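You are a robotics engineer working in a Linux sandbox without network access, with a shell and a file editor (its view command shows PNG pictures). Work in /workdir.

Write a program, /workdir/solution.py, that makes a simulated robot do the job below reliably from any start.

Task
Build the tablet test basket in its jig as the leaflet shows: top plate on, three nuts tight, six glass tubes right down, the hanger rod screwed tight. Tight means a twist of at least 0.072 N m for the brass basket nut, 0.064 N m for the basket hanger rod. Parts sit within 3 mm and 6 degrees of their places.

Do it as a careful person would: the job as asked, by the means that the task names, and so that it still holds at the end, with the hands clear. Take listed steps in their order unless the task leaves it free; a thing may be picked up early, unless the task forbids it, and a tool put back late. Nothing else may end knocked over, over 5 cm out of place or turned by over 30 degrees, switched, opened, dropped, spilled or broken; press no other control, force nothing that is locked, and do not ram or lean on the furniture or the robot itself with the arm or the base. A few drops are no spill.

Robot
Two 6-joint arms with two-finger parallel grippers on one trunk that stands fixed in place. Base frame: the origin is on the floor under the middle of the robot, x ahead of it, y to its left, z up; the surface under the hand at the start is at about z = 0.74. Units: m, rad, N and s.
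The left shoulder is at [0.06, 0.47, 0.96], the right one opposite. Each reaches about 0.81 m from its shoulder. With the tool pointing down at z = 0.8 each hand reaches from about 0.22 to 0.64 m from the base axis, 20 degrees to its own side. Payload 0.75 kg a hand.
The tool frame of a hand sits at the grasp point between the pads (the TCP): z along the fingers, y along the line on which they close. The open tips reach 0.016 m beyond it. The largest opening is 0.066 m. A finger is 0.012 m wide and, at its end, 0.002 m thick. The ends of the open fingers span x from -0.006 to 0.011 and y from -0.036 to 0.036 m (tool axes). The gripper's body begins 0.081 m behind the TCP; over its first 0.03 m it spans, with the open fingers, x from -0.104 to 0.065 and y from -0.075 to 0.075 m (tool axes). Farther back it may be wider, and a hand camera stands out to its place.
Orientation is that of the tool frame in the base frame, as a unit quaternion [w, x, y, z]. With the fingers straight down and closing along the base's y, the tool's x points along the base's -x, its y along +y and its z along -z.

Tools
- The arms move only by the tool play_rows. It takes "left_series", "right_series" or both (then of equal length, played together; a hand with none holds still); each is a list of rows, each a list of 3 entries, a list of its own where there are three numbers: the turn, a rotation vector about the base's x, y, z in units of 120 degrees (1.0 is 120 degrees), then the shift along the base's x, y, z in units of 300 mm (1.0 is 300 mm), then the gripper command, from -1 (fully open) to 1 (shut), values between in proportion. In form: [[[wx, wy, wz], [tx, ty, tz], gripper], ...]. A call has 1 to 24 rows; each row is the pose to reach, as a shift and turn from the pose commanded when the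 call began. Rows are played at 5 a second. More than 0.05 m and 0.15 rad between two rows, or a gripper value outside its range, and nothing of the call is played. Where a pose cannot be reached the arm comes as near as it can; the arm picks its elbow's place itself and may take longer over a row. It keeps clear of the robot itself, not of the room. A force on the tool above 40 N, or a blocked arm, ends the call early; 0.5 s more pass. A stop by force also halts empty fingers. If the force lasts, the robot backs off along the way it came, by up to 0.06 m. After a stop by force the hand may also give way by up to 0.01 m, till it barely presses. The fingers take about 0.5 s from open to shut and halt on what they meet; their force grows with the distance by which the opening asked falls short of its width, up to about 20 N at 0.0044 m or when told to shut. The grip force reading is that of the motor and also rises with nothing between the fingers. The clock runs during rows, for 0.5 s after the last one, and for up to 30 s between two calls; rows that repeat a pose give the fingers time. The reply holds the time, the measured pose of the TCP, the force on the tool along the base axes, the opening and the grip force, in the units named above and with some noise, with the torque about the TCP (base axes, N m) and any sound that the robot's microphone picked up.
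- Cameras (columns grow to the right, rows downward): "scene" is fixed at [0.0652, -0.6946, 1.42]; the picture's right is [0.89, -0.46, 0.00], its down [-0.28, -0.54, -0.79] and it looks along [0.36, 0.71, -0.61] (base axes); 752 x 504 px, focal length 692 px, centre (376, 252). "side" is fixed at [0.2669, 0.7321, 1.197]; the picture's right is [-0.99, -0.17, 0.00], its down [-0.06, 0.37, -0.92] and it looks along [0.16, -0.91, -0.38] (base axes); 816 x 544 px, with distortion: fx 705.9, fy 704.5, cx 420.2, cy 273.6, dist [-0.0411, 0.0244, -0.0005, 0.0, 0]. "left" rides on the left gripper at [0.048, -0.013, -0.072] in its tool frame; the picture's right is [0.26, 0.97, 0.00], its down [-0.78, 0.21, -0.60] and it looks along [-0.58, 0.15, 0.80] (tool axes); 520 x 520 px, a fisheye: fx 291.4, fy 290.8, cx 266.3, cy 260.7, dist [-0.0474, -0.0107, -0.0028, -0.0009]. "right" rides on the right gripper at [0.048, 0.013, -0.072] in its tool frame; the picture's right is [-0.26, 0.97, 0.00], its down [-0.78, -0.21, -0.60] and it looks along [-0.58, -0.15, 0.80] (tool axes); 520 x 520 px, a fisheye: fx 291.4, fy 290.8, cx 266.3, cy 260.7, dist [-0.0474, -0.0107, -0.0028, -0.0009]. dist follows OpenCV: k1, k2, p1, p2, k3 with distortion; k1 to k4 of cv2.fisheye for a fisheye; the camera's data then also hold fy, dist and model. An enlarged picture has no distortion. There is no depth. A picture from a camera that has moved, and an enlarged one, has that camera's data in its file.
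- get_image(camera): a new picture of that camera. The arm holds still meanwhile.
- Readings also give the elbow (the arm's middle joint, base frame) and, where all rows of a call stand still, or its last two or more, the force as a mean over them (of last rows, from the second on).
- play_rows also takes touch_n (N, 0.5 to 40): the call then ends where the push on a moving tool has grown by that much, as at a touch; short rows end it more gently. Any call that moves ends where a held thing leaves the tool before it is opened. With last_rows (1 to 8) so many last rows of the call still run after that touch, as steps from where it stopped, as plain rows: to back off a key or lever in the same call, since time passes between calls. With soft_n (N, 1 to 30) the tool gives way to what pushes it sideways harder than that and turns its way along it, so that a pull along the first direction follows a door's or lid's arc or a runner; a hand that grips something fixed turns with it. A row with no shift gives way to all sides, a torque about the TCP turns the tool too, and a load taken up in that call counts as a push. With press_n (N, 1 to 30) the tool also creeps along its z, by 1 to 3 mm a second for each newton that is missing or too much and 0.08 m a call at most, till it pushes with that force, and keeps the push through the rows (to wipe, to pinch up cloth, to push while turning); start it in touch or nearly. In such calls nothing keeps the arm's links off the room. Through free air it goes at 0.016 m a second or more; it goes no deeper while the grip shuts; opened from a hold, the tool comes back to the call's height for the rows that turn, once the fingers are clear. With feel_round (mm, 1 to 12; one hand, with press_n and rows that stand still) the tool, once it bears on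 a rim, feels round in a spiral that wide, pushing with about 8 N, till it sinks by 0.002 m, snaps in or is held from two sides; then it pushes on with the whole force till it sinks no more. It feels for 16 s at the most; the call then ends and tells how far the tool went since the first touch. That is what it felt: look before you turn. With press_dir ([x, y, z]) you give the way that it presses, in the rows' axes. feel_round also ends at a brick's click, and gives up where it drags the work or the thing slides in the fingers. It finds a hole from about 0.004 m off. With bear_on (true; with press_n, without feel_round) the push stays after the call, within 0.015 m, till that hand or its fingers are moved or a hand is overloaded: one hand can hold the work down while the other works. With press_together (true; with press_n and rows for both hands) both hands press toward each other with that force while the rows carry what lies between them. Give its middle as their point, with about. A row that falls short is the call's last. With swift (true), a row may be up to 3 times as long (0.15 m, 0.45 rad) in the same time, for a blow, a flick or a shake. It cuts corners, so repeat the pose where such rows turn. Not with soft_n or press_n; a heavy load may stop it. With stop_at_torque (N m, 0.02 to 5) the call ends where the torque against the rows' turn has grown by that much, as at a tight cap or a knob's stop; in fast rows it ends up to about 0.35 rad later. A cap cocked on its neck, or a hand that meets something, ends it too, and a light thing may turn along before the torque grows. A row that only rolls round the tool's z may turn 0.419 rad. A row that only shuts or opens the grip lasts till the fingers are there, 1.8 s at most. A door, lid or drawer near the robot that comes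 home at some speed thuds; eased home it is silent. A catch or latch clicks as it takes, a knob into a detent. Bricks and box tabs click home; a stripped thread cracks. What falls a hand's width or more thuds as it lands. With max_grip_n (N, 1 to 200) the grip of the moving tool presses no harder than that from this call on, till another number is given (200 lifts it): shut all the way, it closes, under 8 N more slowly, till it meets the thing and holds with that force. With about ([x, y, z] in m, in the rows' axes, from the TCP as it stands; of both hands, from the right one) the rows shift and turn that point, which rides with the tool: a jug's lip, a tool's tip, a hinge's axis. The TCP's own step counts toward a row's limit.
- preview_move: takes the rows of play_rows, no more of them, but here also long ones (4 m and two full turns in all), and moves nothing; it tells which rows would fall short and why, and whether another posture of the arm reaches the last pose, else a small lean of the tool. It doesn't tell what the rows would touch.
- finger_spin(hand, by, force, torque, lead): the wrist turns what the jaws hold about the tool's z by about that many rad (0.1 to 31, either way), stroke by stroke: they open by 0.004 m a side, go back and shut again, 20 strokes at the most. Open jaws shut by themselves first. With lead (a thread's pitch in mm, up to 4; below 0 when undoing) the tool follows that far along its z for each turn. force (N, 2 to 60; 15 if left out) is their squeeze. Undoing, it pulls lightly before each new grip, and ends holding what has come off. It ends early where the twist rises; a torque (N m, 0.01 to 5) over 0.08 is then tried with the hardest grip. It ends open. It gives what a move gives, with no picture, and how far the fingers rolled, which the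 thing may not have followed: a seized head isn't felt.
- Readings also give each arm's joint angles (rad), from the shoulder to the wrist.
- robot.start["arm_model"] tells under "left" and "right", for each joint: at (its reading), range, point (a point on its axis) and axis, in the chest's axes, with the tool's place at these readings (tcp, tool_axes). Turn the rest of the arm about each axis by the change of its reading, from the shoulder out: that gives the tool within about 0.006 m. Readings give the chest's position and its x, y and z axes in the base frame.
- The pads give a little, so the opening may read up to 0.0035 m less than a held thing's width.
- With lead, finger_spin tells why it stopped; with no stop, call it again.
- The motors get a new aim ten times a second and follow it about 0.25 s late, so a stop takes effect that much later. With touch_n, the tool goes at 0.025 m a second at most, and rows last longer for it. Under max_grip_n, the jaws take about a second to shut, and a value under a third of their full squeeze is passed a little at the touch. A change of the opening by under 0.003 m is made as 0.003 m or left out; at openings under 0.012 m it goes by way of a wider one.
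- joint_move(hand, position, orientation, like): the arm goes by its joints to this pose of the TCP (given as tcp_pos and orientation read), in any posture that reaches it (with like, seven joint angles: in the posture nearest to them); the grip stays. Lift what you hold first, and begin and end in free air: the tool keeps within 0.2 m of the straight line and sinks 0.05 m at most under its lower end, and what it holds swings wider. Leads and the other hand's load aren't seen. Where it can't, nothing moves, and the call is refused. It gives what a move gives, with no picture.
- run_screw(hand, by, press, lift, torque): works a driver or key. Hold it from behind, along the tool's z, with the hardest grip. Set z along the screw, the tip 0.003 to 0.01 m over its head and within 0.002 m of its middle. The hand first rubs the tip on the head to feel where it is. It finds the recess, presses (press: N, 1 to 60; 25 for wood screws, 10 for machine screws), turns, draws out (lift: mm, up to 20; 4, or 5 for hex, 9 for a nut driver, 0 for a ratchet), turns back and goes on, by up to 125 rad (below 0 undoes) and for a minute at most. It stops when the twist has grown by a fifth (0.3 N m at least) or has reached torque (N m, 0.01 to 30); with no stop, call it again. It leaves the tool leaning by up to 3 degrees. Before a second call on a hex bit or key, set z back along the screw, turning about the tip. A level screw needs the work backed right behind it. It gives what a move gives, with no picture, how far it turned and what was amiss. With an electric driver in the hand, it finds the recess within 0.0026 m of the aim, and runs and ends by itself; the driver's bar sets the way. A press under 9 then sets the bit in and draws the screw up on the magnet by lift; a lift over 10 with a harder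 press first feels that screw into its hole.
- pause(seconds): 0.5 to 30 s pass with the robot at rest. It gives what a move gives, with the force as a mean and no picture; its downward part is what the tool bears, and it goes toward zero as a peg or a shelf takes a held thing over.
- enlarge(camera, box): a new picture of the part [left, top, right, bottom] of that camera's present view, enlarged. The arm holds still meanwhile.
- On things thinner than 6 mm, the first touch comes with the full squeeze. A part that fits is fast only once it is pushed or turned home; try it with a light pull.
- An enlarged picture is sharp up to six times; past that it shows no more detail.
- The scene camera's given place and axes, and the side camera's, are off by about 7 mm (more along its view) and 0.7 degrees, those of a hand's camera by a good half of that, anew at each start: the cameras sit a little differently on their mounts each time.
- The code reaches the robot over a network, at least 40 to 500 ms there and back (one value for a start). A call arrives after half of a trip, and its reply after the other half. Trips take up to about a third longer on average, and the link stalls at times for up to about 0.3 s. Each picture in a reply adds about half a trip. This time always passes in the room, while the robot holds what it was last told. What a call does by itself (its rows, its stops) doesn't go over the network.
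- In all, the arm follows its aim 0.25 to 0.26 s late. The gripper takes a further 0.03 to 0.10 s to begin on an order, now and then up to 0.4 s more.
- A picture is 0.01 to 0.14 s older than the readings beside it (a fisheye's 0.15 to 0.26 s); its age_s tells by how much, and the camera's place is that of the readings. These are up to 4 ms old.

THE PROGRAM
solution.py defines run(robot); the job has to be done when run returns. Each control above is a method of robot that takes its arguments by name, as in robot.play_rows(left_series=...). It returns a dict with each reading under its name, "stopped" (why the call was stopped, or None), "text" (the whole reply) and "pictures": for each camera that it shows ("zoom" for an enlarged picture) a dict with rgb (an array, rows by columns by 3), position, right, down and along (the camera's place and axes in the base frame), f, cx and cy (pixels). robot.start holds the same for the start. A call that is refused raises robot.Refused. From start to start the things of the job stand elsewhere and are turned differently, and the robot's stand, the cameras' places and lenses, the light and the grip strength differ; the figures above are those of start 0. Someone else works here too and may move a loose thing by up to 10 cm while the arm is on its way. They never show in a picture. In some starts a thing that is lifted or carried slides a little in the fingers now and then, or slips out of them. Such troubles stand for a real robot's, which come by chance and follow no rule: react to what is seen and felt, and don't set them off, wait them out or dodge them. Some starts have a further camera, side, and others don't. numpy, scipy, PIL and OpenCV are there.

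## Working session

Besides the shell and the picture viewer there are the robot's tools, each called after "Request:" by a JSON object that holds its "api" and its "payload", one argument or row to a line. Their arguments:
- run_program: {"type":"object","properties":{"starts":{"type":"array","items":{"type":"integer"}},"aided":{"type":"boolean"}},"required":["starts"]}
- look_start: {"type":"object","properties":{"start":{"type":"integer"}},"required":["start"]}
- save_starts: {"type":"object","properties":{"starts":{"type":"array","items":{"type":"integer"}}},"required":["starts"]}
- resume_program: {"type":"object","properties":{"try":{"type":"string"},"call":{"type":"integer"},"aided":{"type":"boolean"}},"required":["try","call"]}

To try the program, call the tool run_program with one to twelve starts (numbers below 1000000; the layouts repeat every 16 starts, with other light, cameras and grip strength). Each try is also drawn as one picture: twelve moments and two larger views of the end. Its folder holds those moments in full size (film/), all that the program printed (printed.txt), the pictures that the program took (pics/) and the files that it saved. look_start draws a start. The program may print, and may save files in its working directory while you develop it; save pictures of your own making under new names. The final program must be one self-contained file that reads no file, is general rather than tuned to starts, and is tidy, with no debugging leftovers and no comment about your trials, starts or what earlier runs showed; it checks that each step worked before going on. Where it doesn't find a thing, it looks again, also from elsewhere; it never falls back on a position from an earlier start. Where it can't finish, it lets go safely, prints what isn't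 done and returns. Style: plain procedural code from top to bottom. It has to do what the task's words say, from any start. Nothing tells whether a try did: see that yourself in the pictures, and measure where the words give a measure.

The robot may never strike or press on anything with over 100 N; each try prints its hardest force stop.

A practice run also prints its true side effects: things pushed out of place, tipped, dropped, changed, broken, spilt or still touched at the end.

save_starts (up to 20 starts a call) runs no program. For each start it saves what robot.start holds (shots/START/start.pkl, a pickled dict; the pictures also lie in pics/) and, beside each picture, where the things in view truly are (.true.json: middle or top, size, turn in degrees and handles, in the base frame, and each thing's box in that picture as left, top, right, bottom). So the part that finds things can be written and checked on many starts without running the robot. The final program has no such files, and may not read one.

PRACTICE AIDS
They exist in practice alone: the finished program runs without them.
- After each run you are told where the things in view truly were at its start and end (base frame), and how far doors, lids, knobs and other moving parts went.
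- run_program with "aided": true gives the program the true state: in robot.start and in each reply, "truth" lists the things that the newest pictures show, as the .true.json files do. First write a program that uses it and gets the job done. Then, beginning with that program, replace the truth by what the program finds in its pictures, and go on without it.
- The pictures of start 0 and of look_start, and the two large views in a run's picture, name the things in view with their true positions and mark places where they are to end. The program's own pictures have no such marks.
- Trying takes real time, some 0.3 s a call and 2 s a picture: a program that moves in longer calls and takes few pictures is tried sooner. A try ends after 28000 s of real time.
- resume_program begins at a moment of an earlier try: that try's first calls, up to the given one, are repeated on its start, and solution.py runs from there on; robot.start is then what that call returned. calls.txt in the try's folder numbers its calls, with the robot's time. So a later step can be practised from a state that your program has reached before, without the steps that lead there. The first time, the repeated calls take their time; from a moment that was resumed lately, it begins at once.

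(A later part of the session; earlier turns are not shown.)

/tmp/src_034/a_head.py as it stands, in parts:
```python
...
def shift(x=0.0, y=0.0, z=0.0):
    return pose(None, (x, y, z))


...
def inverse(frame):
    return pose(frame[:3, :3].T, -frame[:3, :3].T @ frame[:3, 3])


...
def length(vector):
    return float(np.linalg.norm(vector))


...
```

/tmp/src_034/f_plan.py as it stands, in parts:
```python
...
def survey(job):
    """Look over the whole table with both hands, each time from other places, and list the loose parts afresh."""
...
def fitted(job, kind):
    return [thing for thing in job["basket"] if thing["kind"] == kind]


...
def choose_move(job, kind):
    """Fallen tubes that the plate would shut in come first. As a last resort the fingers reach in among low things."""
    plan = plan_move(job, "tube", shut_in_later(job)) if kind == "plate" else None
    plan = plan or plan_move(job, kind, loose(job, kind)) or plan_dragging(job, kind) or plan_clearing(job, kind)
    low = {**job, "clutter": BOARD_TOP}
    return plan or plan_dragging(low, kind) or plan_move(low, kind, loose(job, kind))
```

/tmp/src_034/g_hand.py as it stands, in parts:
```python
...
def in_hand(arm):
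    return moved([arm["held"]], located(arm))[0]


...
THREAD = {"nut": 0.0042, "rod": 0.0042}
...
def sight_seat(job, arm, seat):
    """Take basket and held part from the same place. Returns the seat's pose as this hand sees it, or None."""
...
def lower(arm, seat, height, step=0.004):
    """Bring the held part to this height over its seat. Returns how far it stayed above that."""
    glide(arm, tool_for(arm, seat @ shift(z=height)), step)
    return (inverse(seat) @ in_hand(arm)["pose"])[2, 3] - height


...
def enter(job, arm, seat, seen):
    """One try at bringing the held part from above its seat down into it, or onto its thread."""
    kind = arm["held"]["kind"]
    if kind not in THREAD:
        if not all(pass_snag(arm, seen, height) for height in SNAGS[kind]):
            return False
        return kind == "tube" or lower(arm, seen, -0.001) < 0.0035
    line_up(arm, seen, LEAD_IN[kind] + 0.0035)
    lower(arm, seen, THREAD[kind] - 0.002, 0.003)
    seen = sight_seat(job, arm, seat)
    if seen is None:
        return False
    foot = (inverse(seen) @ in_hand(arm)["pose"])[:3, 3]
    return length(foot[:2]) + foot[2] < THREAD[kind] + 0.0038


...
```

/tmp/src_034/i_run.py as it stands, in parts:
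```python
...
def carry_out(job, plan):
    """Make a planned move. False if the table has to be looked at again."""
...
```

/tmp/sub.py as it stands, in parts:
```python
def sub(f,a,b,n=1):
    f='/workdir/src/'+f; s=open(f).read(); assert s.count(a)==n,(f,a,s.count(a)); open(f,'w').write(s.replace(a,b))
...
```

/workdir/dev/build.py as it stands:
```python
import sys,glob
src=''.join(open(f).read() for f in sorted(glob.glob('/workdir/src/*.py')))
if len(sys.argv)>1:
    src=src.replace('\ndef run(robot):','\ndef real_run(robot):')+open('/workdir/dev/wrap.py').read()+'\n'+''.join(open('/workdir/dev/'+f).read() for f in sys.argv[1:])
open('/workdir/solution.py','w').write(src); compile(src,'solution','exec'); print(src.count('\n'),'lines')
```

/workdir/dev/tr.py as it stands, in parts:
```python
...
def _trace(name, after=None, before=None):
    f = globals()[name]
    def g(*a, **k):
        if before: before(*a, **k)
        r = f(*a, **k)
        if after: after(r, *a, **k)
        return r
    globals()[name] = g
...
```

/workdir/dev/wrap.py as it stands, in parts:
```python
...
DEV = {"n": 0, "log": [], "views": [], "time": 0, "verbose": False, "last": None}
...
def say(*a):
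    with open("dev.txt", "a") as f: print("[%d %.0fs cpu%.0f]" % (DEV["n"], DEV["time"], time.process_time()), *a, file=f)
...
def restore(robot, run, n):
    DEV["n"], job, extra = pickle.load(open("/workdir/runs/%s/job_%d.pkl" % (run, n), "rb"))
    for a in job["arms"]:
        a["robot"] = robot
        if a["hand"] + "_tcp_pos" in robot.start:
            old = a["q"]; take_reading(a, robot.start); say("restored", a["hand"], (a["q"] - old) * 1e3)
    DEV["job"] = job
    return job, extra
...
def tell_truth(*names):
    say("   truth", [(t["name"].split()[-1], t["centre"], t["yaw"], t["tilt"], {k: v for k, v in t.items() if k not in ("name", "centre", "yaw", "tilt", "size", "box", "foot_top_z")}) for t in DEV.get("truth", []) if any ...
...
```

```bash
cd /workdir/dev; cat wrap.py; echo ------; cat n7.py; echo -----; cat n6.py; echo ----; cat sab.py; sed -n 160,170p ../src/f_plan.py; grep -n "STUD_TOP\|SHOULDER\|PLATE_TOP" ../src/c_see.py ../src/a_head.py | head
```

```text
# ================= development wrapper =================
import pickle, time, os, traceback
np.set_printoptions(precision=2, suppress=True, linewidth=200)
DEV = {"n": 0, "log": [], "views": [], "time": 0, "verbose": False, "last": None}
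def brief(r):
    return " / ".join(l for l in r["text"].split("\n") if l.strip() and not l.startswith(("left_", "right_", "chest", "time")))[:500]
class Proxy:
    def __init__(self, robot):
        self._r = robot; self.start = robot.start; self.Refused = robot.Refused; DEV["last"] = robot.start
    def __getattr__(self, name):
        f = getattr(self._r, name)
        def call(**kw):
            try:
                r = f(**kw)
            except self.Refused as e:
                say("  ! REFUSED", name, e); raise
            DEV["n"] += 1; DEV["time"] = r.get("time", DEV["time"])
            if "left_tcp_pos" in r: DEV["last"] = r
            if r.get("truth"): DEV["truth"] = r["truth"]
            small = {k: v for k, v in r.items() if k != "pictures"}
            DEV["log"].append((DEV["n"], name, {k: v for k, v in kw.items() if not k.endswith("series")}, small))
            t = r.get("text", "").lower()
            if r.get("stopped") or "out of reach" in t or name == "finger_spin" or "feel_round" in kw or "sound" in t or "heard" in t:
                say("  !", name, r.get("stopped") or brief(r))
            return r
        return call
def say(*a):
    with open("dev.txt", "a") as f: print("[%d %.0fs cpu%.0f]" % (DEV["n"], DEV["time"], time.process_time()), *a, file=f)
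_snap = snap
def snap(arm, box, *a):
    v = _snap(arm, box, *a); v["n"] = DEV["n"]; v["side"] = len(v["image"])
    DEV["views"].append({**{k: x for k, x in v.items() if k not in ("image", "slopes", "clear")}, "mount": arm["mount"], "hand": arm["hand"], "tag": DEV.get("tag"),
                         "held": arm["held"] and dict(arm["held"]), "tool": located(arm), "things": [dict(t) for t in DEV["job"]["basket"] + DEV["job"]["loose"]] if "job" in DEV else []})
    return v
def six(T, at=None):
    p = T[:3, 3] if at is None else apply(T, at) - at
    return np.r_[p * 1e3, np.degrees(rotvec(T))]
_add_fix = add_fix
def add_fix(job, arm, view, seen):
    if DEV["verbose"]: say(arm["hand"], "fix", len(arm["fixes"]), six(inverse(job["basket"][0]["pose"]) @ seen))
    _add_fix(job, arm, view, seen)
_follow = follow
def follow(arm, path, *a, **k):
    ok = _follow(arm, path, *a, **k)
    DEV["log"].append((DEV["n"], "follow", arm["hand"], (path[-1], arm["q"].copy(), arm["command"].copy(), None, len(path), arm["held"] is not None)))
    return ok
_match = match
def match(views, things, others, spread, reach, pivot=None):
    move, share = _match(views, things, others, spread, reach, pivot)
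    if DEV["verbose"]:
        p = things[0]["pose"] if pivot is None else pivot
        say("    match", things[0]["kind"], len(things), "share %.2f" % share, six(move, p[:3, 3]))
    if len(views) <= 2: DEV["log"].append((DEV["n"], "match", [v.get("n") for v in views], (moved(things, move), [dict(o) for o in others], share)))
    return move, share
_survey = survey
def survey(job):
    v, DEV["verbose"] = DEV["verbose"], False
    ok = _survey(job); DEV["verbose"] = v; ok = [t["kind"][0] for t in job["basket"]]
    say("survey", ok, " ".join("%s(%.0f,%.0f%s)" % (t["kind"], *(middle(t)[:2] * 1e3), "" if upright(t) else ",lying") for t in job["loose"]))
    return ok
def strip(job):
    return {**job, "arms": [{**a, "robot": None} for a in job["arms"]]}
def save(job, name="", extra=None):
    pickle.dump((DEV["n"], strip(job), extra), open("job_%d.pkl" % DEV["n"], "wb")); say("SAVED", name)
def restore(robot, run, n):
    DEV["n"], job, extra = pickle.load(open("/workdir/runs/%s/job_%d.pkl" % (run, n), "rb"))
    for a in job["arms"]:
        a["robot"] = robot
        if a["hand"] + "_tcp_pos" in robot.start:
            old = a["q"]; take_reading(a, robot.start); say("restored", a["hand"], (a["q"] - old) * 1e3)
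    DEV["job"] = job
    return job, extra
def status(arm, tag="", frame=None):
    T = located(arm) if not arm["held"] else in_hand(arm)["pose"]
    say(tag, arm["hand"], six(T if frame is None else inverse(frame) @ T), "w %.1f" % (arm["width"] * 1e3), "g", DEV["last"][arm["hand"] + "_grasp_force"], "F", arm["force"], "M", arm["torque"])
def tell_truth(*names):
    say("   truth", [(t["name"].split()[-1], t["centre"], t["yaw"], t["tilt"], {k: v for k, v in t.items() if k not in ("name", "centre", "yaw", "tilt", "size", "box", "foot_top_z")}) for t in DEV.get("truth", []) if any(n in t["name"] for n in names)])
def run(robot):
    try:
        main(Proxy(robot))
    except Exception:
        say(traceback.format_exc()); print(traceback.format_exc())
    import resource; say("END rss %d MB" % (resource.getrusage(resource.RUSAGE_SELF).ru_maxrss // 1024))
    pickle.dump((DEV["log"], DEV["views"]), open("log.pkl", "wb"))
------
_trace("sight_seat", lambda r, job, arm, seat: tell_truth("frame", "top plate"))
def main(robot):
    job = {"arms": [new_arm(robot, hand) for hand in HANDS], "basket": [], "loose": [], "unsure": [], "bumps": [],
           "surveys": 0, "slid": np.zeros(3), "free": np.zeros(MAP_SIZE[::-1], np.float32)}
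    prepare(job); fit_all(job, "plate")
    carry_out(job, choose_move(job, "nut"))
    save(job)
-----
_trace("plan_dragging", tell_plan)
def main(robot):
    job, _ = restore(robot, "032_start88", 241)
    for _ in range(5):
        far = [t for t in loose(job, "nut") if min(length(middle(t)[:2] - p) for p in ((0.490, 0.148), (0.428, 0.188))) > 0.01]
        say("target", [middle(t) * 1e3 for t in far])
        if not far: break
        plan = plan_move(job, "nut", far) or plan_dragging(job, "nut")
        if plan is None: break
        if not carry_out(job, plan): survey(job)
        tell_truth("nut", "stand")
----
# practice only: let parts go on purpose, to exercise the recovery
_lift = lift
def lift(job, arm):
    kind = arm["held"]["kind"]
    DEV.setdefault("lifts", {}); DEV["lifts"][kind] = DEV["lifts"].get(kind, 0) + 1
    if DEV.get("drops", {}).get(kind, (0,))[0] == DEV["lifts"][kind]:
        glide(arm, shift(z=DEV["drops"][kind][1]) @ located(arm)); glide(arm, shift(x=-DEV["drops"][kind][2]) @ located(arm))
        set_fingers(arm, GRIP_WIDTH[kind] + 0.004); set_fingers(arm, 0)
        say("SABOTAGE dropped", kind); tell_truth(kind)
        return check_held(job, arm)
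    return _lift(job, arm)
def main(robot):
    M = {35: [0.4276, 0.3327, 1.0663, 0.3504, -0.0485, 0.9686], 37: [0.461, 0.3298, 1.0198, 0.3482, -0.0612, 0.9681], 38: [0.4224, 0.3247, 0.9977, 0.3528, -0.0259, 0.9947], 39: [0.3461, 0.0753, 0.9688, 0.3714, -0.2526, 1.005], 43: [0.3874, 0.3418, 1.022, 0.3524, -0.0317, 0.9683], 44: [0.3786, 0.1772, 0.9961, 0.3987, -0.1256, 0.9693]}
    s = [k for k, v in M.items() if length(np.r_[robot.start["left_tcp_pos"], robot.start["right_tcp_pos"]] - v) < 0.001]; s = s[0] if s else None
    DEV["drops"] = {39: {"nut": (1, 0.05, 0), "rod": (1, 0.035, 0)}, 43: {"nut": (2, 0.08, 0.01), "tube": (2, 0.03, 0)}, 44: {"nut": (3, 0.035, 0), "rod": (1, 0.05, 0.03)},
                    35: {"nut": (2, 0.06, 0), "tube": (5, 0.04, 0.01)}, 37: {"plate": (1, 0.05, 0), "rod": (1, 0.06, 0.04)}, 38: {"nut": (1, 0.07, 0), "rod": (1, 0.03, 0.01), "tube": (1, 0.02, 0)}}.get(s, {})
    say("drops", DEV["drops"])
    real_run(robot)
SPINS = np.radians(np.arange(0, 360, 10))
TILTS = np.radians([0, 10, 20, 28, 36, 44, 52, 62, 72, 81, 90, 110, 130, -44, -52, -60, -70, -80, -90, -110, -130])
GRIP_HEIGHT = {"plate": 0.0095, "nut": 0.005, "tube": TUBE_TOP - 0.010, "rod": 0.078}
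FALLEN_TUBE_GRIPS = np.linspace(GRIP_HEIGHT["tube"], 0.011, 5)
GRIP_WIDTH = {"plate": 0.014, "nut": 0.0152, "tube": 0.0248, "rod": 0.0218}
LEAD_IN = {"plate": STUD_TOP - SHOULDER, "nut": STUD_TOP - SHOULDER - PLATE_TOP,
           "tube": SHOULDER + PLATE_TOP + NUT_TOP - FLOOR, "rod": BOSS_STUD_TOP - BOSS_TOP}
HOVER = 0.035
SLIDE = 0.035
DRAG = 0.04
AWKWARD = 6
../src/c_see.py:107:        lines += [flanks(eye, 0.0045, 0.010, SHOULDER, post, 12), circle(eye, 0.0045, SHOULDER, post, 12),
../src/c_see.py:108:                  flanks(eye, 0.00185, SHOULDER + 0.003, STUD_TOP - 0.001, post, 6)]
../src/c_see.py:115:    lines = [circle(eye, 0.049, PLATE_TOP, count=50, arc=(70, 180), bright=1),
../src/c_see.py:119:        lines += [circle(eye, 0.0136, PLATE_TOP, socket, 24), circle(eye, 0.013, 0, socket, 12, (110, 180))]
../src/c_see.py:120:    return np.vstack(lines + [circle(eye, 0.0033, PLATE_TOP, post, 12) for post in POSTS])
../src/c_see.py:150:DRUMS = {"jig": [((0, 0), 0.0489, 0, 0.010, SOCKETS)] + [(post, 0.0045, 0.010, SHOULDER, ()) for post in POSTS],
../src/c_see.py:151:         "plate": [((0, 0), 0.049, 0, PLATE_TOP, SOCKETS), ((0, 0), 0.007, PLATE_TOP, BOSS_TOP, ())],
../src/a_head.py:32:FLOOR, SHOULDER, STUD_TOP = 0.0032, 0.062, 0.0745
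../src/a_head.py:35:PLATE_TOP, BOSS_TOP, BOSS_STUD_TOP = 0.0065, 0.0183, 0.024
```

```bash
cd /workdir; python3 - <<'E'
import itertools
for s in (113,112,118,126,127,121):
    L=[l.split() for l in open(f'runs/034_start{s}/calls.txt')]
    seq=[(l[3][:2],l[0],l[1]) for l in L if l[3]!='pause']
    out=[]
    for k,g in itertools.groupby(seq,key=lambda x:x[0]):
        g=list(g); out.append({'pl':'p','en':'E','jo':'J','ge':'G'}.get(k,k)+(str(len(g)) if len(g)>1 else '')+('@%s'%g[0][2][:-2] if k=='jo' or (k=='pl' and len(g)>9) else ''))
    print(s,' '.join(out)); print()
E
```

```text
113 J2@1 p2 E p E p E3 p E p E p E p E p E p E p3 E p E p E3 p E p E p E p E p E p E p E2 p E2 p E2 p E2 p E2 p E2 p E2 p E2 p E2 p2 E2 p E2 p E2 p E2 p E2 p E2 p E2 p E2 p E2 p E p4 E p E p6 E p2 E p4 E p E2 p2 E2 p2 E2 p2 E2 p21@279 J@360 p2 J@366 p4 E2 p2 E p4 E p E2 p3 E2 p2 E2 p2 E2 p21@427 J@508 p2 J@514 p2 J@522 p2 E2 p E p5 E p E2 p2 E2 p2 E2 p2 E2 p21@570 J@651 p2 J@657 p4 E2 p2 E p4 E p2 E2 p17@704 E2 p2 E p4 E p E2 p11@761 E2 p2 E p4 E p E2 p10@810 E2 p2 E p5 E p E2 p11@857 E2 p3 E p4 E p E p6 E p6 E p E2 p10@943 E2 p2 E p4 E p E p7 E p E p4 E p2 E p6 E p4 E p E2 p8 E2 p2 E p4 E p E2 p2 E2 p2 E2 p2 E2 p18@1142 J@1216 p2 J@1222 p2 J@1227 p2 E2 p

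112 J2@1 p2 E p E p E3 p E p E p E p E p E p E p3 E p E p E3 p E p E p E p E p E p E p E2 p E2 p E2 p E2 p E2 p E2 p E2 p E2 p E2 p2 E2 p E2 p E2 p E2 p E2 p E2 p E2 p E2 p E2 p2 E p4 E p E p6 E p2 E p4 E p E2 p4 E2 p2 E2 p2 E2 p47@283 J@463 p2 J@469 p2 J@475 p2 E2 p2 E p7 E2 p E2 p E2 p E2 p E2 p E2 p E2 p E2 p E2 p2 E2 p E2 p E2 p E2 p E2 p E2 p E2 p E2 p E2 p3 E p5 E p E2 p2 E2 p2 E2 p2 E2 p35@662 J@813 p2 J@818 p4 E2 p2 E p4 E p2 E2 p4 E2 p2 E2 p3 E2 p27@887 J@990 p2 J@995 p4 E2 p2 E p5 E p E2 p9 E2 p3 E p4 E p E2 p22@1094 E2 p2 E p4 E p E2 p13@1155 E2 p2 E p4 E p E p6 E p4 E p E2 p14@1236 E2 p2 E p4 E p E p6 E p4 E p E2 p10@1321 E2 p2 E p4 E p E p6 E p5 E p2 E p7 E p5 E p E2 p13@1455 E2 p2 E p4 E p E2 p3 E2 p2 E2 p2 E2 p41@1526 J@1690 p2 J@1695 p2 J@1700 p2 E2 p

118 J2@1 p2 E p E p E3 p E p E p E p E p E p E p3 E p E p E3 p E p E p E p E p E p E2 p E2 p E2 p E2 p E2 p E2 p E2 p E2 p E2 p2 E2 p E2 p E2 p E2 p E2 p E2 p E2 p E2 p E2 p E p4 E p E p7 E p2 E p3 E2 p E2 p E2 p E2 p E2 p E2 p E2 p E2 p E2 p2 E2 p E2 p E2 p E2 p E2 p E2 p E2 p E2 p E2 p2 E p5 E p E2 p3 E2 p2 E2 p2 E2 p21@347 J@432 p2 J@437 p2 J@443 p2 E2 p2 E p5 E p E2 p4 E2 p2 E2 p2 E2 p21@493 J@575 p2 J@580 p2 J@589 p2 E2 p2 E p6 E p E2 p4 E2 p2 E2 p2 E2 p21@640 J@722 p2 J@727 p2 J@735 p2 E2 p2 E p4 E p E2 p13@771 E2 p2 E p5 E p E2 p11@822 E2 p2 E p4 E p2 E2 p20@871 E2 p2 E p4 E p E2 p13@930 E2 p2 E p5 E p E2 p19@977 E2 p3 E p8 E2 p E2 p E2 p E2 p E2 p E2 p E2 p E2 p E2 p2 E2 p E2 p E2 p E2 p E2 p E2 p E2 p E2 p E2 p2 E p6 E2 p E2 p E2 p E2 p E2 p E2 p E2 p E2 p E2 p2 E2 p E2 p E2 p E2 p E2 p E2 p E2 p E2 p E2 p2 E p4 E p E p6 E p4 E p E2 p10@1278 E2 p2 E p6 E p E2 p4 E2 p2 E2 p2 E2 p21@1339 J@1422 p2 J@1427 p2 J@1433 p2 E2 p

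126 J2@1 p2 E p E p E3 p E p E p E p E p E p E p3 E p E p E3 p E p E p E p E p E p E p E2 p E2 p E2 p E2 p E2 p E2 p E2 p E2 p E2 p2 E2 p E2 p E2 p E2 p E2 p E2 p E2 p E2 p E2 p E p4 E p E p7 E p2 E p5 E p E2 p3 E2 p2 E2 p2 E2 p35@256 J@407 p2 J@414 p2 J@420 p2 E2 p2 E p4 E p E2 p2 E2 p2 E2 p2 E2 p31@465 J@589 p2 J@594 p4 E2 p E p3 E2 p E2 p E2 p E2 p E2 p E2 p E2 p E2 p E2 p2 E2 p E2 p E2 p E2 p E2 p E2 p E2 p E2 p E2 p2 E p5 E p E2 p3 E2 p2 E2 p2 E2 p21@751 J@830 p2 J@835 p2 J@842 p2 E2 p2 E p5 E p2 E2 p10@879 E2 p2 E p5 E p E2 p16@927 E2 p2 E p4 E p E2 p14@982 E2 p2 E p5 E p E p6 E p4 E p E2 p13@1061 E2 p2 E p5 E p E2 p16@1111 E2 p2 E p4 E p E p6 E p E p4 E p J@1216 p3 E2 p E2 p E2 p E2 p E2 p E2 p E2 p E2 p E2 p2 E2 p E2 p E2 p E2 p E2 p E2 p E2 p E2 p E2 p E2 p E2 p E2 p E2 p E2 p E2 p E2 p E2 p E2 p2 E2 p E2 p E2 p E2 p E2 p E2 p E2 p E2 p E2 p E p4 E p2 E p6 E p4 E p E2 p12@1453 E2 p2 E p4 E p E2 p4 E2 p2 E2 p2 E2 p34@1512 J@1664 p2 J@1669 p2 J@1674 p2 E2 p

127 J2@1 p2 E p E p E3 p E p E p E p E p E p E p3 E p E p E3 p E p E p E p E p E p E p E2 p E2 p E2 p E2 p E2 p E2 p E2 p E2 p E2 p2 E2 p E2 p E2 p E2 p E2 p E2 p E2 p E2 p E2 p E p4 E p E p6 E p2 E p4 E p E2 p3 E2 p2 E2 p2 E2 p18@271 J@345 p2 J@351 p2 J@356 p2 E2 p2 E p4 E p E2 p4 E2 p2 E2 p2 E2 p21@407 J@488 p2 J@493 p2 J@500 p2 E2 p E p3 E2 p E2 p E2 p E2 p E2 p E2 p E2 p E2 p E2 p2 E2 p E2 p E2 p E2 p E2 p E2 p E2 p E2 p E2 p2 E p4 E p E2 p3 E2 p2 E2 p2 E2 p21@653 J@733 p2 J@739 p4 E2 p E p4 E p E2 p17@783 E2 p2 E p4 E p E2 p14@842 E2 p2 E p4 E p E p6 E p7 E p E2 p10@938 E2 p2 E p4 E p E p6 E p5 E p2 E2 p13@1024 E2 p3 E p4 E p E p6 E p4 E p2 E2 p12@1111 E2 p3 E p4 E p E p6 E p4 E p E2 p15@1194 E2 p2 E p5 E p E2 p3 E2 p2 E2 p2 E2 p18@1265 J@1338 p2 J@1344 p2 J@1349 p2 E2 p

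121 J2@1 p2 E p E p E3 p E p E p E p E p E p E p3 E p E p E3 p E p E p E p E p E p E p E2 p E2 p E2 p E2 p E2 p E2 p E2 p E2 p E2 p2 E2 p E2 p E2 p E2 p E2 p E2 p E2 p E2 p E2 p E p4 E p E p6 E p2 E p4 E p E2 p4 E2 p2 E2 p2 E2 p41@240 J@406 p2 J@411 p2 J@417 p2 E2 p E p5 E p E2 p3 E2 p2 E2 p2 E2 p35@465 J@634 p2 J@639 p2 J@647 p2 E2 p2 E p4 E p E2 p2 E2 p2 E2 p2 E2 p21@695 J@771 p2 J@776 p2 J@782 p2 E2 p2 E p4 E p E2 p12@819 E2 p2 E p4 E p E p6 E p4 E p E2 p13@897 E2 p2 E p5 E p E p6 E p4 E p E2 p10@978 E2 p2 E p4 E p E2 p8 E2 p E p5 E p E2 p11@1054 E2 p2 E p4 E p E p6 E p4 E p2 E p6 E p6 E p E2 p11@1172 E2 p2 E p4 E p E2 p2 E2 p2 E2 p2 E2 p39@1226 J@1382 p2 J@1386 p2 J@1392 p2 E2 p
```

```bash
cd /workdir/dev; python3 - <<'E'
exec(open('/tmp/sub.py').read())
import inspect
print(open('/tmp/sub.py').read())
sub('g_hand.py' if False else '/workdir/src/g_hand.py' if 'workdir' not in open('/tmp/sub.py').read() else 'g_hand.py',
'''    lower(arm, seen, THREAD[kind] - 0.002, 0.003)
    seen = sight_seat(job, arm, seat)
    if seen is None:
        return False
    foot = (inverse(seen) @ in_hand(arm)["pose"])[:3, 3]
    return length(foot[:2]) + foot[2] < THREAD[kind] + 0.0038
''','''    for allowed in (0.0038, 0.005):
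        lower(arm, seen, THREAD[kind] - 0.002, 0.003)
        seen = sight_seat(job, arm, seat)
        if seen is None:
            return False
        foot = (inverse(seen) @ in_hand(arm)["pose"])[:3, 3]
        miss = length(foot[:2]) + foot[2] - THREAD[kind]
        if miss < allowed or miss > 0.0057:
            break
    return miss < allowed
''')
E
grep -n "def enter" -A22 ../src/g_hand.py
```

```text
def sub(f,a,b,n=1):
    f='/workdir/src/'+f; s=open(f).read(); assert s.count(a)==n,(f,a,s.count(a)); open(f,'w').write(s.replace(a,b))
def cut(f,a,b):
    s=open('/workdir/src/'+f).read(); i=s.index(a); return s[i:s.index(b,i)]

200:def enter(job, arm, seat, seen):
201-    """One try at bringing the held part from above its seat down into it, or onto its thread."""
202-    kind = arm["held"]["kind"]
203-    if kind not in THREAD:
204-        if not all(pass_snag(arm, seen, height) for height in SNAGS[kind]):
205-            return False
206-        return kind == "tube" or lower(arm, seen, -0.001) < 0.0035
207-    line_up(arm, seen, LEAD_IN[kind] + 0.0035)
208-    for allowed in (0.0038, 0.005):
209-        lower(arm, seen, THREAD[kind] - 0.002, 0.003)
210-        seen = sight_seat(job, arm, seat)
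211-        if seen is None:
212-            return False
213-        foot = (inverse(seen) @ in_hand(arm)["pose"])[:3, 3]
214-        miss = length(foot[:2]) + foot[2] - THREAD[kind]
215-        if miss < allowed or miss > 0.0057:
216-            break
217-    return miss < allowed
218-
219-
220-def insert(job, plan):
221-    """Put the held part into its seat, let go and see where it is. False if that doesn't show or it won't go in."""
222-    arm, kind = plan["arm"], plan["thing"]["kind"]
```

```bash
cd /workdir/dev; cat > n8.py <<'E'
_trace("sight_seat", lambda r, job, arm, seat: tell_truth("frame", "top plate"))
_enter = enter
ERR = [(0.0018, 0), (0, 0.002), (-0.0014, -0.0014)]
def enter(job, arm, seat, seen):
    if DEV.pop("inject", None):
        e = ERR.pop(0); say("INJECT", e); seen = shift(*e) @ seen
    return _enter(job, arm, seat, seen)
def main(robot):
    job, _ = restore(robot, "035_start117", 155)
    for _ in range(6):
        if len(fitted(job, "nut")) == 3 or not ERR: break
        DEV["inject"] = True
        plan = choose_move(job, "nut")
        if plan is None or not carry_out(job, plan): survey(job)
        tell_truth("nut")
E
python3 build.py tr.py n8.py
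```

```text
1991 lines
```

Request:
{"api": "resume_program", "payload": {
  "try": "035_start117",
  "call": 155,
  "aided": true
}}

```text
start 117: the program ran to its end; ended at 370 s after 75 calls; force stops 0; side effects: none; picture: runs/036_start117/film.png
truly, at the start (base frame, m): basket top plate middle [0.293, 0.216, 0.752], turned 9.0 degrees; glass basket tube middle [0.277, -0.105, 0.787], turned -83.0 degrees; glass basket tube middle [0.283, -0.157, 0.787], turned -83.0 degrees; glass basket tube middle [0.289, -0.209, 0.787], turned -83.0 degrees; glass basket tube middle [0.484, 0.064, 0.779], turned -36.0 degrees; glass basket tube middle [0.471, -0.144, 0.779], turned 156.0 degrees; glass basket tube middle [0.348, -0.202, 0.787], turned -83.0 degrees; brass basket nut middle [0.452, 0.418, 0.746], turned -151.0 degrees; brass basket nut middle [0.388, 0.299, 0.746], turned 9.0 degrees; brass basket nut middle [0.284, 0.11, 0.746], turned 99.0 degrees; basket hanger rod middle [0.461, 0.193, 0.79], turned 88.0 degrees; tube draining board middle [0.313, -0.154, 0.751], turned -83.0 degrees; basket frame middle [0.392, 0.08, 0.788], turned -90.0 degrees; hanger stand middle [0.461, 0.193, 0.753], turned -92.0 degrees; basket leaflet middle [0.633, -0.025, 0.873], turned -88.0 degrees; red hose plug middle [0.318, 0.555, 0.747], turned 180.0 degrees
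truly, at the end (base frame, m): basket top plate middle [0.392, 0.079, 0.83], turned 30.0 degrees; glass basket tube middle [0.277, -0.105, 0.787], turned -83.0 degrees; glass basket tube middle [0.283, -0.157, 0.787], turned -83.0 degrees; glass basket tube middle [0.289, -0.209, 0.787], turned -83.0 degrees; glass basket tube middle [0.484, 0.064, 0.779], turned -36.0 degrees; glass basket tube middle [0.471, -0.144, 0.779], turned 156.0 degrees; glass basket tube middle [0.348, -0.202, 0.787], turned -83.0 degrees; brass basket nut middle [0.433, 0.08, 0.835], turned 171.0 degrees; brass basket nut middle [0.371, 0.115, 0.835], turned -3.0 degrees; brass basket nut middle [0.372, 0.044, 0.835], turned 87.0 degrees; basket hanger rod middle [0.461, 0.193, 0.79], turned 88.0 degrees; basket frame middle [0.392, 0.08, 0.788], turned -90.0 degrees; hanger stand middle [0.461, 0.193, 0.753], turned -92.0 degrees; tube draining board middle [0.313, -0.154, 0.751], turned -83.0 degrees; basket leaflet middle [0.633, -0.025, 0.873], turned -88.0 degrees
```

```bash
cd /workdir; grep -v "held True" runs/036_start117/dev.txt | cut -c1-210
```

```text
[155 0s cpu1] restored left [ 0.11 -0.84  1.54  0.01 -0.7   0.1 ]
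[155 0s cpu1] restored right [ 2.62 -8.96  3.85 -1.42 -0.72  0.74]
[155 0s cpu3] PLAN nut left final tilt 0 cost 0.9 from [468. 416. 747.] to [449.  78. 824.] grip 5
[159 259s cpu3]   find_again [ 0.2   0.31  0.31  0.02  0.01 -0.  ] ['0.58']
[161 263s cpu3]     settle True [ 0.18 -0.08  0.  ]
[162 265s cpu3]   fetch held w 14.1 g 26.1 F [ 1.2  0.2 -0.3]
[169 275s cpu4]     seat (array([ 0.06, -0.26, -0.43,  0.02,  0.06, -0.06]), 'part', array([-2.24,  0.18, 13.68,  0.34,  1.92, -0.16])) ['0.65']
[169 275s cpu4]    truth [('plate', [0.392, 0.08, 0.83], 30.0, 0, {}), ('frame', [0.392, 0.08, 0.788], -90.0, 0, {})]
[169 275s cpu4] INJECT (0.0018, 0)
[170 278s cpu4]     lower 9.5  left [-1.28 -0.38  5.5   0.05  0.41 -0.23] w 14.1 g 25.8 F [-1.   1.  -2.6] M [ 0.04 -0.08 -0.03]
[172 281s cpu4]     settle True [ 0.11  0.32 -0.79]
[173 283s cpu4]     lower 2.2 [([0.434, 0.08, 0.835], 173.0, 0)] left [-0.78 -0.54  5.49 -0.09  0.03  0.04] w 14.1 g 26.3 F [-2.3  3.   0.1] M [ 0.02 -0.04 -0.03]
[176 285s cpu4]     seat (array([ 1.57,  0.25, -0.41, -0.14,  0.3 , -0.17]), 'part', array([-0.74, -0.01,  5.61,  0.12, -0.37,  0.15])) ['0.68']
[176 285s cpu4]    truth [('plate', [0.393, 0.08, 0.83], 30.0, 0, {}), ('frame', [0.393, 0.08, 0.788], -90.0, 0, {})]
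[176 285s cpu4]   enter True [([0.434, 0.08, 0.835], 173.0, 0)]
[181 291s cpu4]   inspect [-1.26 -0.25  0.76 -0.07 -0.15  0.  ] ['0.64', '0.70', '0.21'] [([0.433, 0.08, 0.835], 174.0, 0)]
[181 291s cpu4] move_one True
[181 291s cpu4]    truth [('nut', [0.433, 0.08, 0.835], 174.0, 0, {}), ('nut', [0.388, 0.299, 0.746], 9.0, 0, {}), ('nut', [0.284, 0.11, 0.746], 99.0, 0, {})]
[181 291s cpu5] PLAN nut left final tilt 0 cost 0.9 from [405. 296. 747.] to [388. 113. 824.] grip 5
[181 291s cpu5] SAVED 
[184 300s cpu6]   find_again [ 0.26  0.63  0.09  0.02 -0.01 -0.  ] ['0.62']
[186 304s cpu6]     settle True [-0.14 -0.03 -0.12]
[187 306s cpu6]   fetch held w 14.1 g 26.0 F [ 0.2 -0.5 -0.1]
[194 316s cpu6]     seat (array([ 1.02,  0.03,  0.34, -0.  ,  0.31, -0.08]), 'part', array([ 0.07, -0.11, 14.  , -0.03, -0.36,  0.31])) ['0.57']
[194 316s cpu6]    truth [('plate', [0.393, 0.08, 0.83], 30.0, 0, {}), ('frame', [0.393, 0.08, 0.788], -90.0, 0, {})]
[194 316s cpu6] INJECT (0, 0.002)
[195 319s cpu6]     lower 9.5  left [-0.13 -0.25  9.91  0.04  0.08 -0.19] w 14.1 g 25.9 F [-3.3  2.1 -1.1] M [-0.08 -0.1   0.  ]
[195 319s cpu6]     settle True [-0.21 -0.19  0.41]
[196 321s cpu6]     lower 2.2  left [-0.48 -1.63  4.42 -0.08  0.09 -0.02] w 14.1 g 26.1 F [-4.8  2.8 -0.9] M [-0.09 -0.03  0.  ]
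[199 322s cpu6]     seat (array([ 0.43,  0.19, -0.25, -0.35,  0.03, -0.15]), 'part', array([-0.12, -0.14,  5.03, -0.03, -0.2 ,  0.05])) ['0.55']
[199 322s cpu6]    truth [('plate', [0.393, 0.081, 0.83], 29.0, 0, {}), ('frame', [0.392, 0.08, 0.788], -90.0, 0, {})]
[199 322s cpu6]   enter True [([0.372, 0.116, 0.835], -4.0, 0)]
[204 328s cpu7]   inspect [-0.07 -0.27  0.15  0.32  0.11 -0.  ] ['0.54', '0.69', '0.20'] [([0.372, 0.116, 0.835], -4.0, 0)]
[204 328s cpu7] move_one True
[204 328s cpu7]    truth [('nut', [0.433, 0.079, 0.835], 170.0, 0, {}), ('nut', [0.372, 0.116, 0.835], -4.0, 0, {}), ('nut', [0.284, 0.11, 0.746], 99.0, 0, {})]
[204 328s cpu7] PLAN nut left final tilt 0 cost 0.9 from [300. 107. 747.] to [388.  42. 824.] grip 5
[204 328s cpu7] SAVED 
[208 337s cpu7]   find_again [ 0.33 -0.05 -0.63  0.   -0.    0.  ] ['0.66']
[211 343s cpu7]     settle True [-0.12 -0.52  0.04]
[212 344s cpu7]   fetch held w 14.1 g 25.8 F [ 0.1 -0.3  0.1]
[219 354s cpu8]     seat (array([ 0.81,  0.03, -0.58, -0.39,  0.09, -0.29]), 'part', array([-2.28,  1.05, 15.5 ,  0.12, -0.06,  0.51])) ['0.56']
[219 354s cpu8]    truth [('plate', [0.393, 0.081, 0.83], 29.0, 0, {}), ('frame', [0.392, 0.08, 0.788], -90.0, 0, {})]
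[219 354s cpu8] INJECT (-0.0014, -0.0014)
[220 357s cpu8]     lower 9.5  left [ 0.18 -0.37 11.34 -0.05 -0.25  0.11] w 14.1 g 26.4 F [ 0.9 -0.5  1. ] M [0.06 0.06 0.04]
[221 359s cpu8]     settle True [ 0.36 -0.3   0.74]
[222 361s cpu8]     lower 2.2 [([0.372, 0.044, 0.835], 87.0, 0)] left [ 0.37  0.85  5.12 -0.09 -0.02  0.02] w 14.1 g 26.6 F [-3.3  3.4  0.4] M [-0.08 -0.08  0.06]
[225 362s cpu8]     seat (array([ 0.23, -1.31, -0.87,  0.42,  0.01, -0.03]), 'part', array([-0.18,  0.53,  5.62, -1.06, -0.14, -0.24])) ['0.64']
[225 362s cpu8]    truth [('plate', [0.392, 0.079, 0.83], 30.0, 0, {}), ('frame', [0.392, 0.08, 0.788], -90.0, 0, {})]
[225 362s cpu8]   enter True [([0.372, 0.044, 0.835], 87.0, 0)]
[230 368s cpu8]   inspect [ 0.26  0.59  0.35 -0.29  0.28  0.  ] ['0.66', '0.76', '0.73'] [([0.372, 0.044, 0.835], 87.0, 0)]
[230 368s cpu8] move_one True
[230 368s cpu8]    truth [('nut', [0.433, 0.08, 0.835], 171.0, 0, {}), ('nut', [0.371, 0.115, 0.835], -3.0, 0, {}), ('nut', [0.372, 0.044, 0.835], 87.0, 0, {})]
[230 368s cpu8] END rss 129 MB
```

```bash
cd /workdir/dev; python3 build.py tr.py n8.py; sed -i 's/for allowed in (0.0038, 0.005)/for allowed in (-0.0038, 0.005)/' ../solution.py; sed -i 's/^ERR = .*/ERR = [(0.003, 0), (0, -0.003), (-0.002, -0.002)]/' ../solution.py; grep -n "for allowed in\|^ERR" ../solution.py
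```

```text
1991 lines
597:ERROR_SPREAD = np.r_[[0.05] * 6, 0.03, 0.03, 0.01, [0.005] * 3, [0.001] * 3]
1611:    for allowed in (-0.0038, 0.005):
1979:ERR = [(0.003, 0), (0, -0.003), (-0.002, -0.002)]
```

Request:
{"api": "resume_program", "payload": {
  "try": "035_start117",
  "call": 155,
  "aided": true
}}

```text
start 117: the program ran to its end; ended at 407 s after 106 calls; force stops 0; side effects: none; picture: runs/037_start117/film.png
truly, at the start (base frame, m): basket top plate middle [0.293, 0.216, 0.752], turned 9.0 degrees; glass basket tube middle [0.277, -0.105, 0.787], turned -83.0 degrees; glass basket tube middle [0.283, -0.157, 0.787], turned -83.0 degrees; glass basket tube middle [0.289, -0.209, 0.787], turned -83.0 degrees; glass basket tube middle [0.484, 0.064, 0.779], turned -36.0 degrees; glass basket tube middle [0.471, -0.144, 0.779], turned 156.0 degrees; glass basket tube middle [0.348, -0.202, 0.787], turned -83.0 degrees; brass basket nut middle [0.452, 0.418, 0.746], turned -151.0 degrees; brass basket nut middle [0.388, 0.299, 0.746], turned 9.0 degrees; brass basket nut middle [0.284, 0.11, 0.746], turned 99.0 degrees; basket hanger rod middle [0.461, 0.193, 0.79], turned 88.0 degrees; tube draining board middle [0.313, -0.154, 0.751], turned -83.0 degrees; basket frame middle [0.392, 0.08, 0.788], turned -90.0 degrees; hanger stand middle [0.461, 0.193, 0.753], turned -92.0 degrees; basket leaflet middle [0.633, -0.025, 0.873], turned -88.0 degrees; red hose plug middle [0.318, 0.555, 0.747], turned 180.0 degrees
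truly, at the end (base frame, m): basket top plate middle [0.392, 0.079, 0.83], turned 31.0 degrees; glass basket tube middle [0.277, -0.105, 0.787], turned -83.0 degrees; glass basket tube middle [0.283, -0.157, 0.787], turned -83.0 degrees; glass basket tube middle [0.289, -0.209, 0.787], turned -83.0 degrees; glass basket tube middle [0.484, 0.064, 0.779], turned -36.0 degrees; glass basket tube middle [0.471, -0.144, 0.779], turned 156.0 degrees; glass basket tube middle [0.348, -0.202, 0.787], turned -83.0 degrees; brass basket nut middle [0.433, 0.08, 0.835], turned 175.0 degrees; brass basket nut middle [0.371, 0.115, 0.835], turned -6.0 degrees; brass basket nut middle [0.372, 0.044, 0.835], turned 85.0 degrees; basket hanger rod middle [0.461, 0.193, 0.79], turned 88.0 degrees; basket frame middle [0.392, 0.08, 0.788], turned -90.0 degrees; hanger stand middle [0.461, 0.193, 0.753], turned -92.0 degrees; tube draining board middle [0.313, -0.154, 0.751], turned -83.0 degrees; basket leaflet middle [0.633, -0.025, 0.873], turned -88.0 degrees
```

```bash
cd /workdir; grep -v "held True" runs/037_start117/dev.txt | grep -v "find_again\|fetch\|SAVED" | cut -c1-190
```

```text
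[155 0s cpu0] restored left [-0.41 -0.23  0.41 -0.04 -0.18 -0.4 ]
[155 0s cpu0] restored right [ 2.42 -8.23  3.96 -1.42 -1.56  0.55]
[155 0s cpu3] PLAN nut left final tilt 0 cost 0.9 from [468. 416. 747.] to [449.  78. 824.] grip 5
[161 263s cpu3]     settle True [ 0.98 -0.02  0.71]
[169 275s cpu3]     seat (array([ 0.26, -0.25, -0.56,  0.11,  0.07, -0.03]), 'part', array([-2.16,  0.22, 12.7 , -0.  , -0.39, -0.11])) ['0.65']
[169 275s cpu3]    truth [('plate', [0.392, 0.08, 0.83], 30.0, 0, {}), ('frame', [0.392, 0.08, 0.788], -90.0, 0, {})]
[169 275s cpu3] INJECT (0.003, 0)
[170 278s cpu3]     lower 9.5  left [ 0.27  0.89  9.55  0.07 -0.14 -0.12] w 14.1 g 25.8 F [ 1.6 -2.3  0.4] M [0.03 0.15 0.  ]
[171 280s cpu3]     settle True [ 0.16  0.49 -0.08]
[172 282s cpu3]     lower 2.2 [([0.437, 0.08, 0.836], 175.0, 8)] left [ 1.2   0.55  6.93 -0.06 -0.53  0.05] w 14.1 g 25.8 F [ 4.  -3.7  6.8] M [0.17 0.12 0.  ]
[175 283s cpu3]     seat (array([ 0.27,  0.05, -0.29,  0.06,  0.04,  0.04]), 'part', array([ 2.95,  2.42,  6.52,  1.1 ,  6.71, -0.01])) ['0.65']
[175 283s cpu3]    truth [('plate', [0.392, 0.08, 0.83], 30.0, 0, {}), ('frame', [0.392, 0.08, 0.788], -90.0, 0, {})]
[175 283s cpu3]   enter False [([0.437, 0.079, 0.836], 175.0, 8)]
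[176 286s cpu3]     lower 14.0  left [-1.5   0.38  6.41  0.18  0.74 -0.11] w 14.1 g 25.6 F [ 1.5 -1.7 -3.1] M [-0.03 -0.01  0.05]
[179 288s cpu4]     seat (array([-0.16, -0.73, -0.12,  0.4 , -0.2 , -0.15]), 'part', array([-0.77,  0.9 ,  6.13, -0.52, -1.57, -0.15])) ['0.59']
[179 288s cpu4]    truth [('plate', [0.391, 0.08, 0.83], 30.0, 0, {}), ('frame', [0.392, 0.08, 0.788], -90.0, 0, {})]
[180 291s cpu4]     lower 9.5  left [ 0.26 -0.3  10.33 -0.08 -0.25 -0.19] w 14.1 g 26.3 F [-2.   2.2 -0.9] M [-0.03 -0.07  0.01]
[180 291s cpu4]     settle True [-0.   -0.4   0.83]
[181 293s cpu4]     lower 2.2 [([0.432, 0.08, 0.835], 175.0, 0)] left [-0.62  0.22  4.82 -0.1  -0.24  0.18] w 14.1 g 26.0 F [-2.8  4.3 -1.8] M [-0.07 -0.16 -0.03]
[184 294s cpu4]     seat (array([-0.02, -1.23,  0.08,  0.52,  0.  , -0.14]), 'part', array([-0.56,  0.67,  4.52, -0.23, -0.48,  0.23])) ['0.61']
[184 294s cpu4]    truth [('plate', [0.391, 0.079, 0.83], 30.0, 0, {}), ('frame', [0.392, 0.08, 0.788], -90.0, 0, {})]
[185 297s cpu4]     lower 2.2 [([0.433, 0.079, 0.835], 175.0, 0)] left [ 0.54  1.09  4.88  0.1  -0.39  0.07] w 14.1 g 26.3 F [-3.2  3.3 -0.6] M [-0.07 -0.15 -0.02]
[188 298s cpu4]     seat (array([ 0.84, -0.68,  0.39,  0.35,  0.16, -0.23]), 'part', array([-0.29,  0.47,  4.38,  0.15, -0.48,  0.15])) ['0.57']
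[188 298s cpu4]    truth [('plate', [0.392, 0.079, 0.83], 29.0, 0, {}), ('frame', [0.392, 0.08, 0.788], -90.0, 0, {})]
[188 298s cpu4]   enter True [([0.433, 0.079, 0.835], 175.0, 0)]
[193 305s cpu5]   inspect [-0.15  0.54 -0.05 -0.06 -0.15  0.  ] ['0.57', '0.72', '0.23'] [([0.433, 0.08, 0.835], 175.0, 0)]
[193 305s cpu5] move_one True
[193 305s cpu5]    truth [('nut', [0.433, 0.08, 0.835], 175.0, 0, {}), ('nut', [0.388, 0.299, 0.746], 9.0, 0, {}), ('nut', [0.284, 0.11, 0.746], 99.0, 0, {})]
[193 305s cpu6] PLAN nut left final tilt 0 cost 0.9 from [405. 296. 747.] to [388. 113. 824.] grip 5
[198 318s cpu6]     settle True [ 1.22 -0.87  0.32]
[206 329s cpu6]     seat (array([ 0.6 , -0.57,  0.59,  0.11,  0.  , -0.28]), 'part', array([-0.43,  0.78, 12.3 ,  0.04,  0.07,  0.42])) ['0.47']
[206 329s cpu6]    truth [('plate', [0.392, 0.079, 0.83], 29.0, 0, {}), ('frame', [0.392, 0.08, 0.788], -90.0, 0, {})]
[206 329s cpu6] INJECT (0, -0.003)
[207 332s cpu6]     lower 9.5  left [ 0.03  0.29  9.7   0.04  0.07 -0.09] w 14.1 g 25.3 F [-0.5  2.7 -0.4] M [-0.08 -0.11 -0.03]
[207 332s cpu6]     settle True [0.13 0.26 0.2 ]
[208 334s cpu6]     lower 2.2 [([0.372, 0.112, 0.837], -6.0, 3)] left [ 0.18  0.23  4.89  0.04  0.07 -0.09] w 14.1 g 25.3 F [-1.3  1.7  4.1] M [ 0.03 -0.03  0.  ]
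[211 335s cpu7]     seat (array([-0.11, -0.58,  1.09,  0.25,  0.01, -0.2 ]), 'part', array([ 1.69, -2.49,  5.16,  0.65,  1.27, -0.17])) ['0.49']
[211 335s cpu7]    truth [('plate', [0.392, 0.079, 0.83], 29.0, 0, {}), ('frame', [0.392, 0.08, 0.788], -90.0, 0, {})]
[212 338s cpu7]     lower 2.2  left [ 0.31  0.02  3.13  0.09 -0.07 -0.14] w 14.1 g 26.1 F [ 3.4 -2.2  3.6] M [0.19 0.15 0.01]
[215 340s cpu7]     seat (array([-0.02, -0.58,  0.02,  0.21,  0.09,  0.1 ]), 'part', array([-0.07,  0.34,  4.07,  0.07, -0.23, -0.39])) ['0.66']
[215 340s cpu7]    truth [('plate', [0.392, 0.08, 0.83], 30.0, 0, {}), ('frame', [0.392, 0.08, 0.788], -90.0, 0, {})]
[215 340s cpu7]   enter True [([0.371, 0.115, 0.835], -6.0, 0)]
[220 346s cpu7]   inspect [ 0.14  0.46 -0.29  0.29  0.21 -0.  ] ['0.65', '0.61', '0.15'] [([0.371, 0.115, 0.835], -6.0, 0)]
[220 346s cpu7] move_one True
[220 346s cpu7]    truth [('nut', [0.433, 0.08, 0.835], 175.0, 0, {}), ('nut', [0.371, 0.115, 0.835], -6.0, 0, {}), ('nut', [0.284, 0.11, 0.746], 99.0, 0, {})]
[220 346s cpu8] PLAN nut left final tilt 0 cost 0.9 from [300. 107. 747.] to [388.  42. 824.] grip 5
[227 361s cpu8]     settle True [ 0.22 -1.55  1.24]
[235 372s cpu8]     seat (array([ 0.24, -0.78, -0.88,  0.23,  0.1 , -0.06]), 'part', array([-1.17,  2.05, 14.04, -0.13,  0.19,  0.23])) ['0.67']
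[235 372s cpu8]    truth [('plate', [0.392, 0.08, 0.83], 30.0, 0, {}), ('frame', [0.392, 0.08, 0.788], -90.0, 0, {})]
[235 372s cpu8] INJECT (-0.002, -0.002)
[236 375s cpu8]     lower 9.5  left [ 0.53  1.13 11.14  0.11 -0.09  0.26] w 14.1 g 26.0 F [-3.8  4.2 -0.5] M [-0.08 -0.11 -0.01]
[238 378s cpu8]     settle True [-0.33  0.33 -1.98]
[239 380s cpu8]     lower 2.2 [([0.37, 0.041, 0.837], 86.0, 5)] left [ 0.53 -1.25  6.72 -0.09 -0.39  0.02] w 14.1 g 25.8 F [-2.7  2.7  1.8] M [-0.06 -0.04  0.03]
[242 382s cpu9]     seat (array([ 0.33, -0.87, -0.56,  0.25, -0.01, -0.02]), 'part', array([-1.64, -3.22,  6.98,  2.41,  2.67, -0.03])) ['0.68']
[242 382s cpu9]    truth [('plate', [0.392, 0.08, 0.83], 30.0, 0, {}), ('frame', [0.392, 0.08, 0.788], -90.0, 0, {})]
[242 382s cpu9]   enter False [([0.37, 0.041, 0.837], 86.0, 5)]
[243 385s cpu9]     lower 14.0  left [-0.53 -1.32 11.68  0.07  0.32  0.22] w 14.1 g 25.9 F [ 0.4  0.1 -0.6] M [0.03 0.05 0.04]
[246 386s cpu9]     seat (array([ 0.18, -0.9 , -0.65,  0.17,  0.12, -0.03]), 'part', array([-0.39, -1.15, 11.76,  0.2 ,  0.37,  0.19])) ['0.63']
[246 386s cpu9]    truth [('plate', [0.392, 0.08, 0.83], 30.0, 0, {}), ('frame', [0.392, 0.08, 0.788], -90.0, 0, {})]
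[247 389s cpu9]     lower 9.5  left [ 1.42  0.04  9.84  0.03  0.04 -0.16] w 14.1 g 25.8 F [ 2.2 -1.8 -0.4] M [0.08 0.05 0.  ]
[248 391s cpu9]     settle True [-0.02 -0.34 -0.97]
[249 393s cpu9]     lower 2.2  left [-0.04 -0.06  4.48 -0.15 -0.13  0.11] w 14.1 g 26.0 F [-2.8  4.   0.8] M [-0.11 -0.08  0.  ]
[252 394s cpu9]     seat (array([ 0.56, -1.35, -0.93,  0.42,  0.13,  0.23]), 'part', array([-0.29,  0.43,  5.18, -0.43, -0.2 , -0.15])) ['0.63']
[252 394s cpu9]    truth [('plate', [0.392, 0.079, 0.83], 31.0, 0, {}), ('frame', [0.392, 0.08, 0.788], -90.0, 0, {})]
[253 397s cpu9]     lower 2.2 [([0.372, 0.043, 0.835], 86.0, 1)] left [ 0.2   0.12  5.31 -0.15 -0.04 -0.16] w 14.1 g 26.0 F [-3.1  3.4  1.5] M [-0.04 -0.04  0.02]
[256 399s cpu10]     seat (array([ 0.9 , -1.57, -0.67,  0.71,  0.31,  0.08]), 'part', array([-0.23,  0.37,  5.16, -0.44, -0.32, -0.01])) ['0.66']
[256 399s cpu10]    truth [('plate', [0.392, 0.079, 0.831], 31.0, 1, {}), ('frame', [0.392, 0.079, 0.789], -90.0, 1, {})]
[256 399s cpu10]   enter True [([0.372, 0.043, 0.835], 86.0, 1)]
[261 405s cpu10]   inspect [-0.29  0.88  0.67 -0.26  0.   -0.  ] ['0.64', '0.70', '0.13'] [([0.372, 0.044, 0.835], 85.0, 0)]
[261 405s cpu10] move_one True
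[261 405s cpu10]    truth [('nut', [0.433, 0.08, 0.835], 175.0, 0, {}), ('nut', [0.371, 0.115, 0.835], -6.0, 0, {}), ('nut', [0.372, 0.044, 0.835], 85.0, 0, {})]
[261 405s cpu10] END rss 133 MB
```

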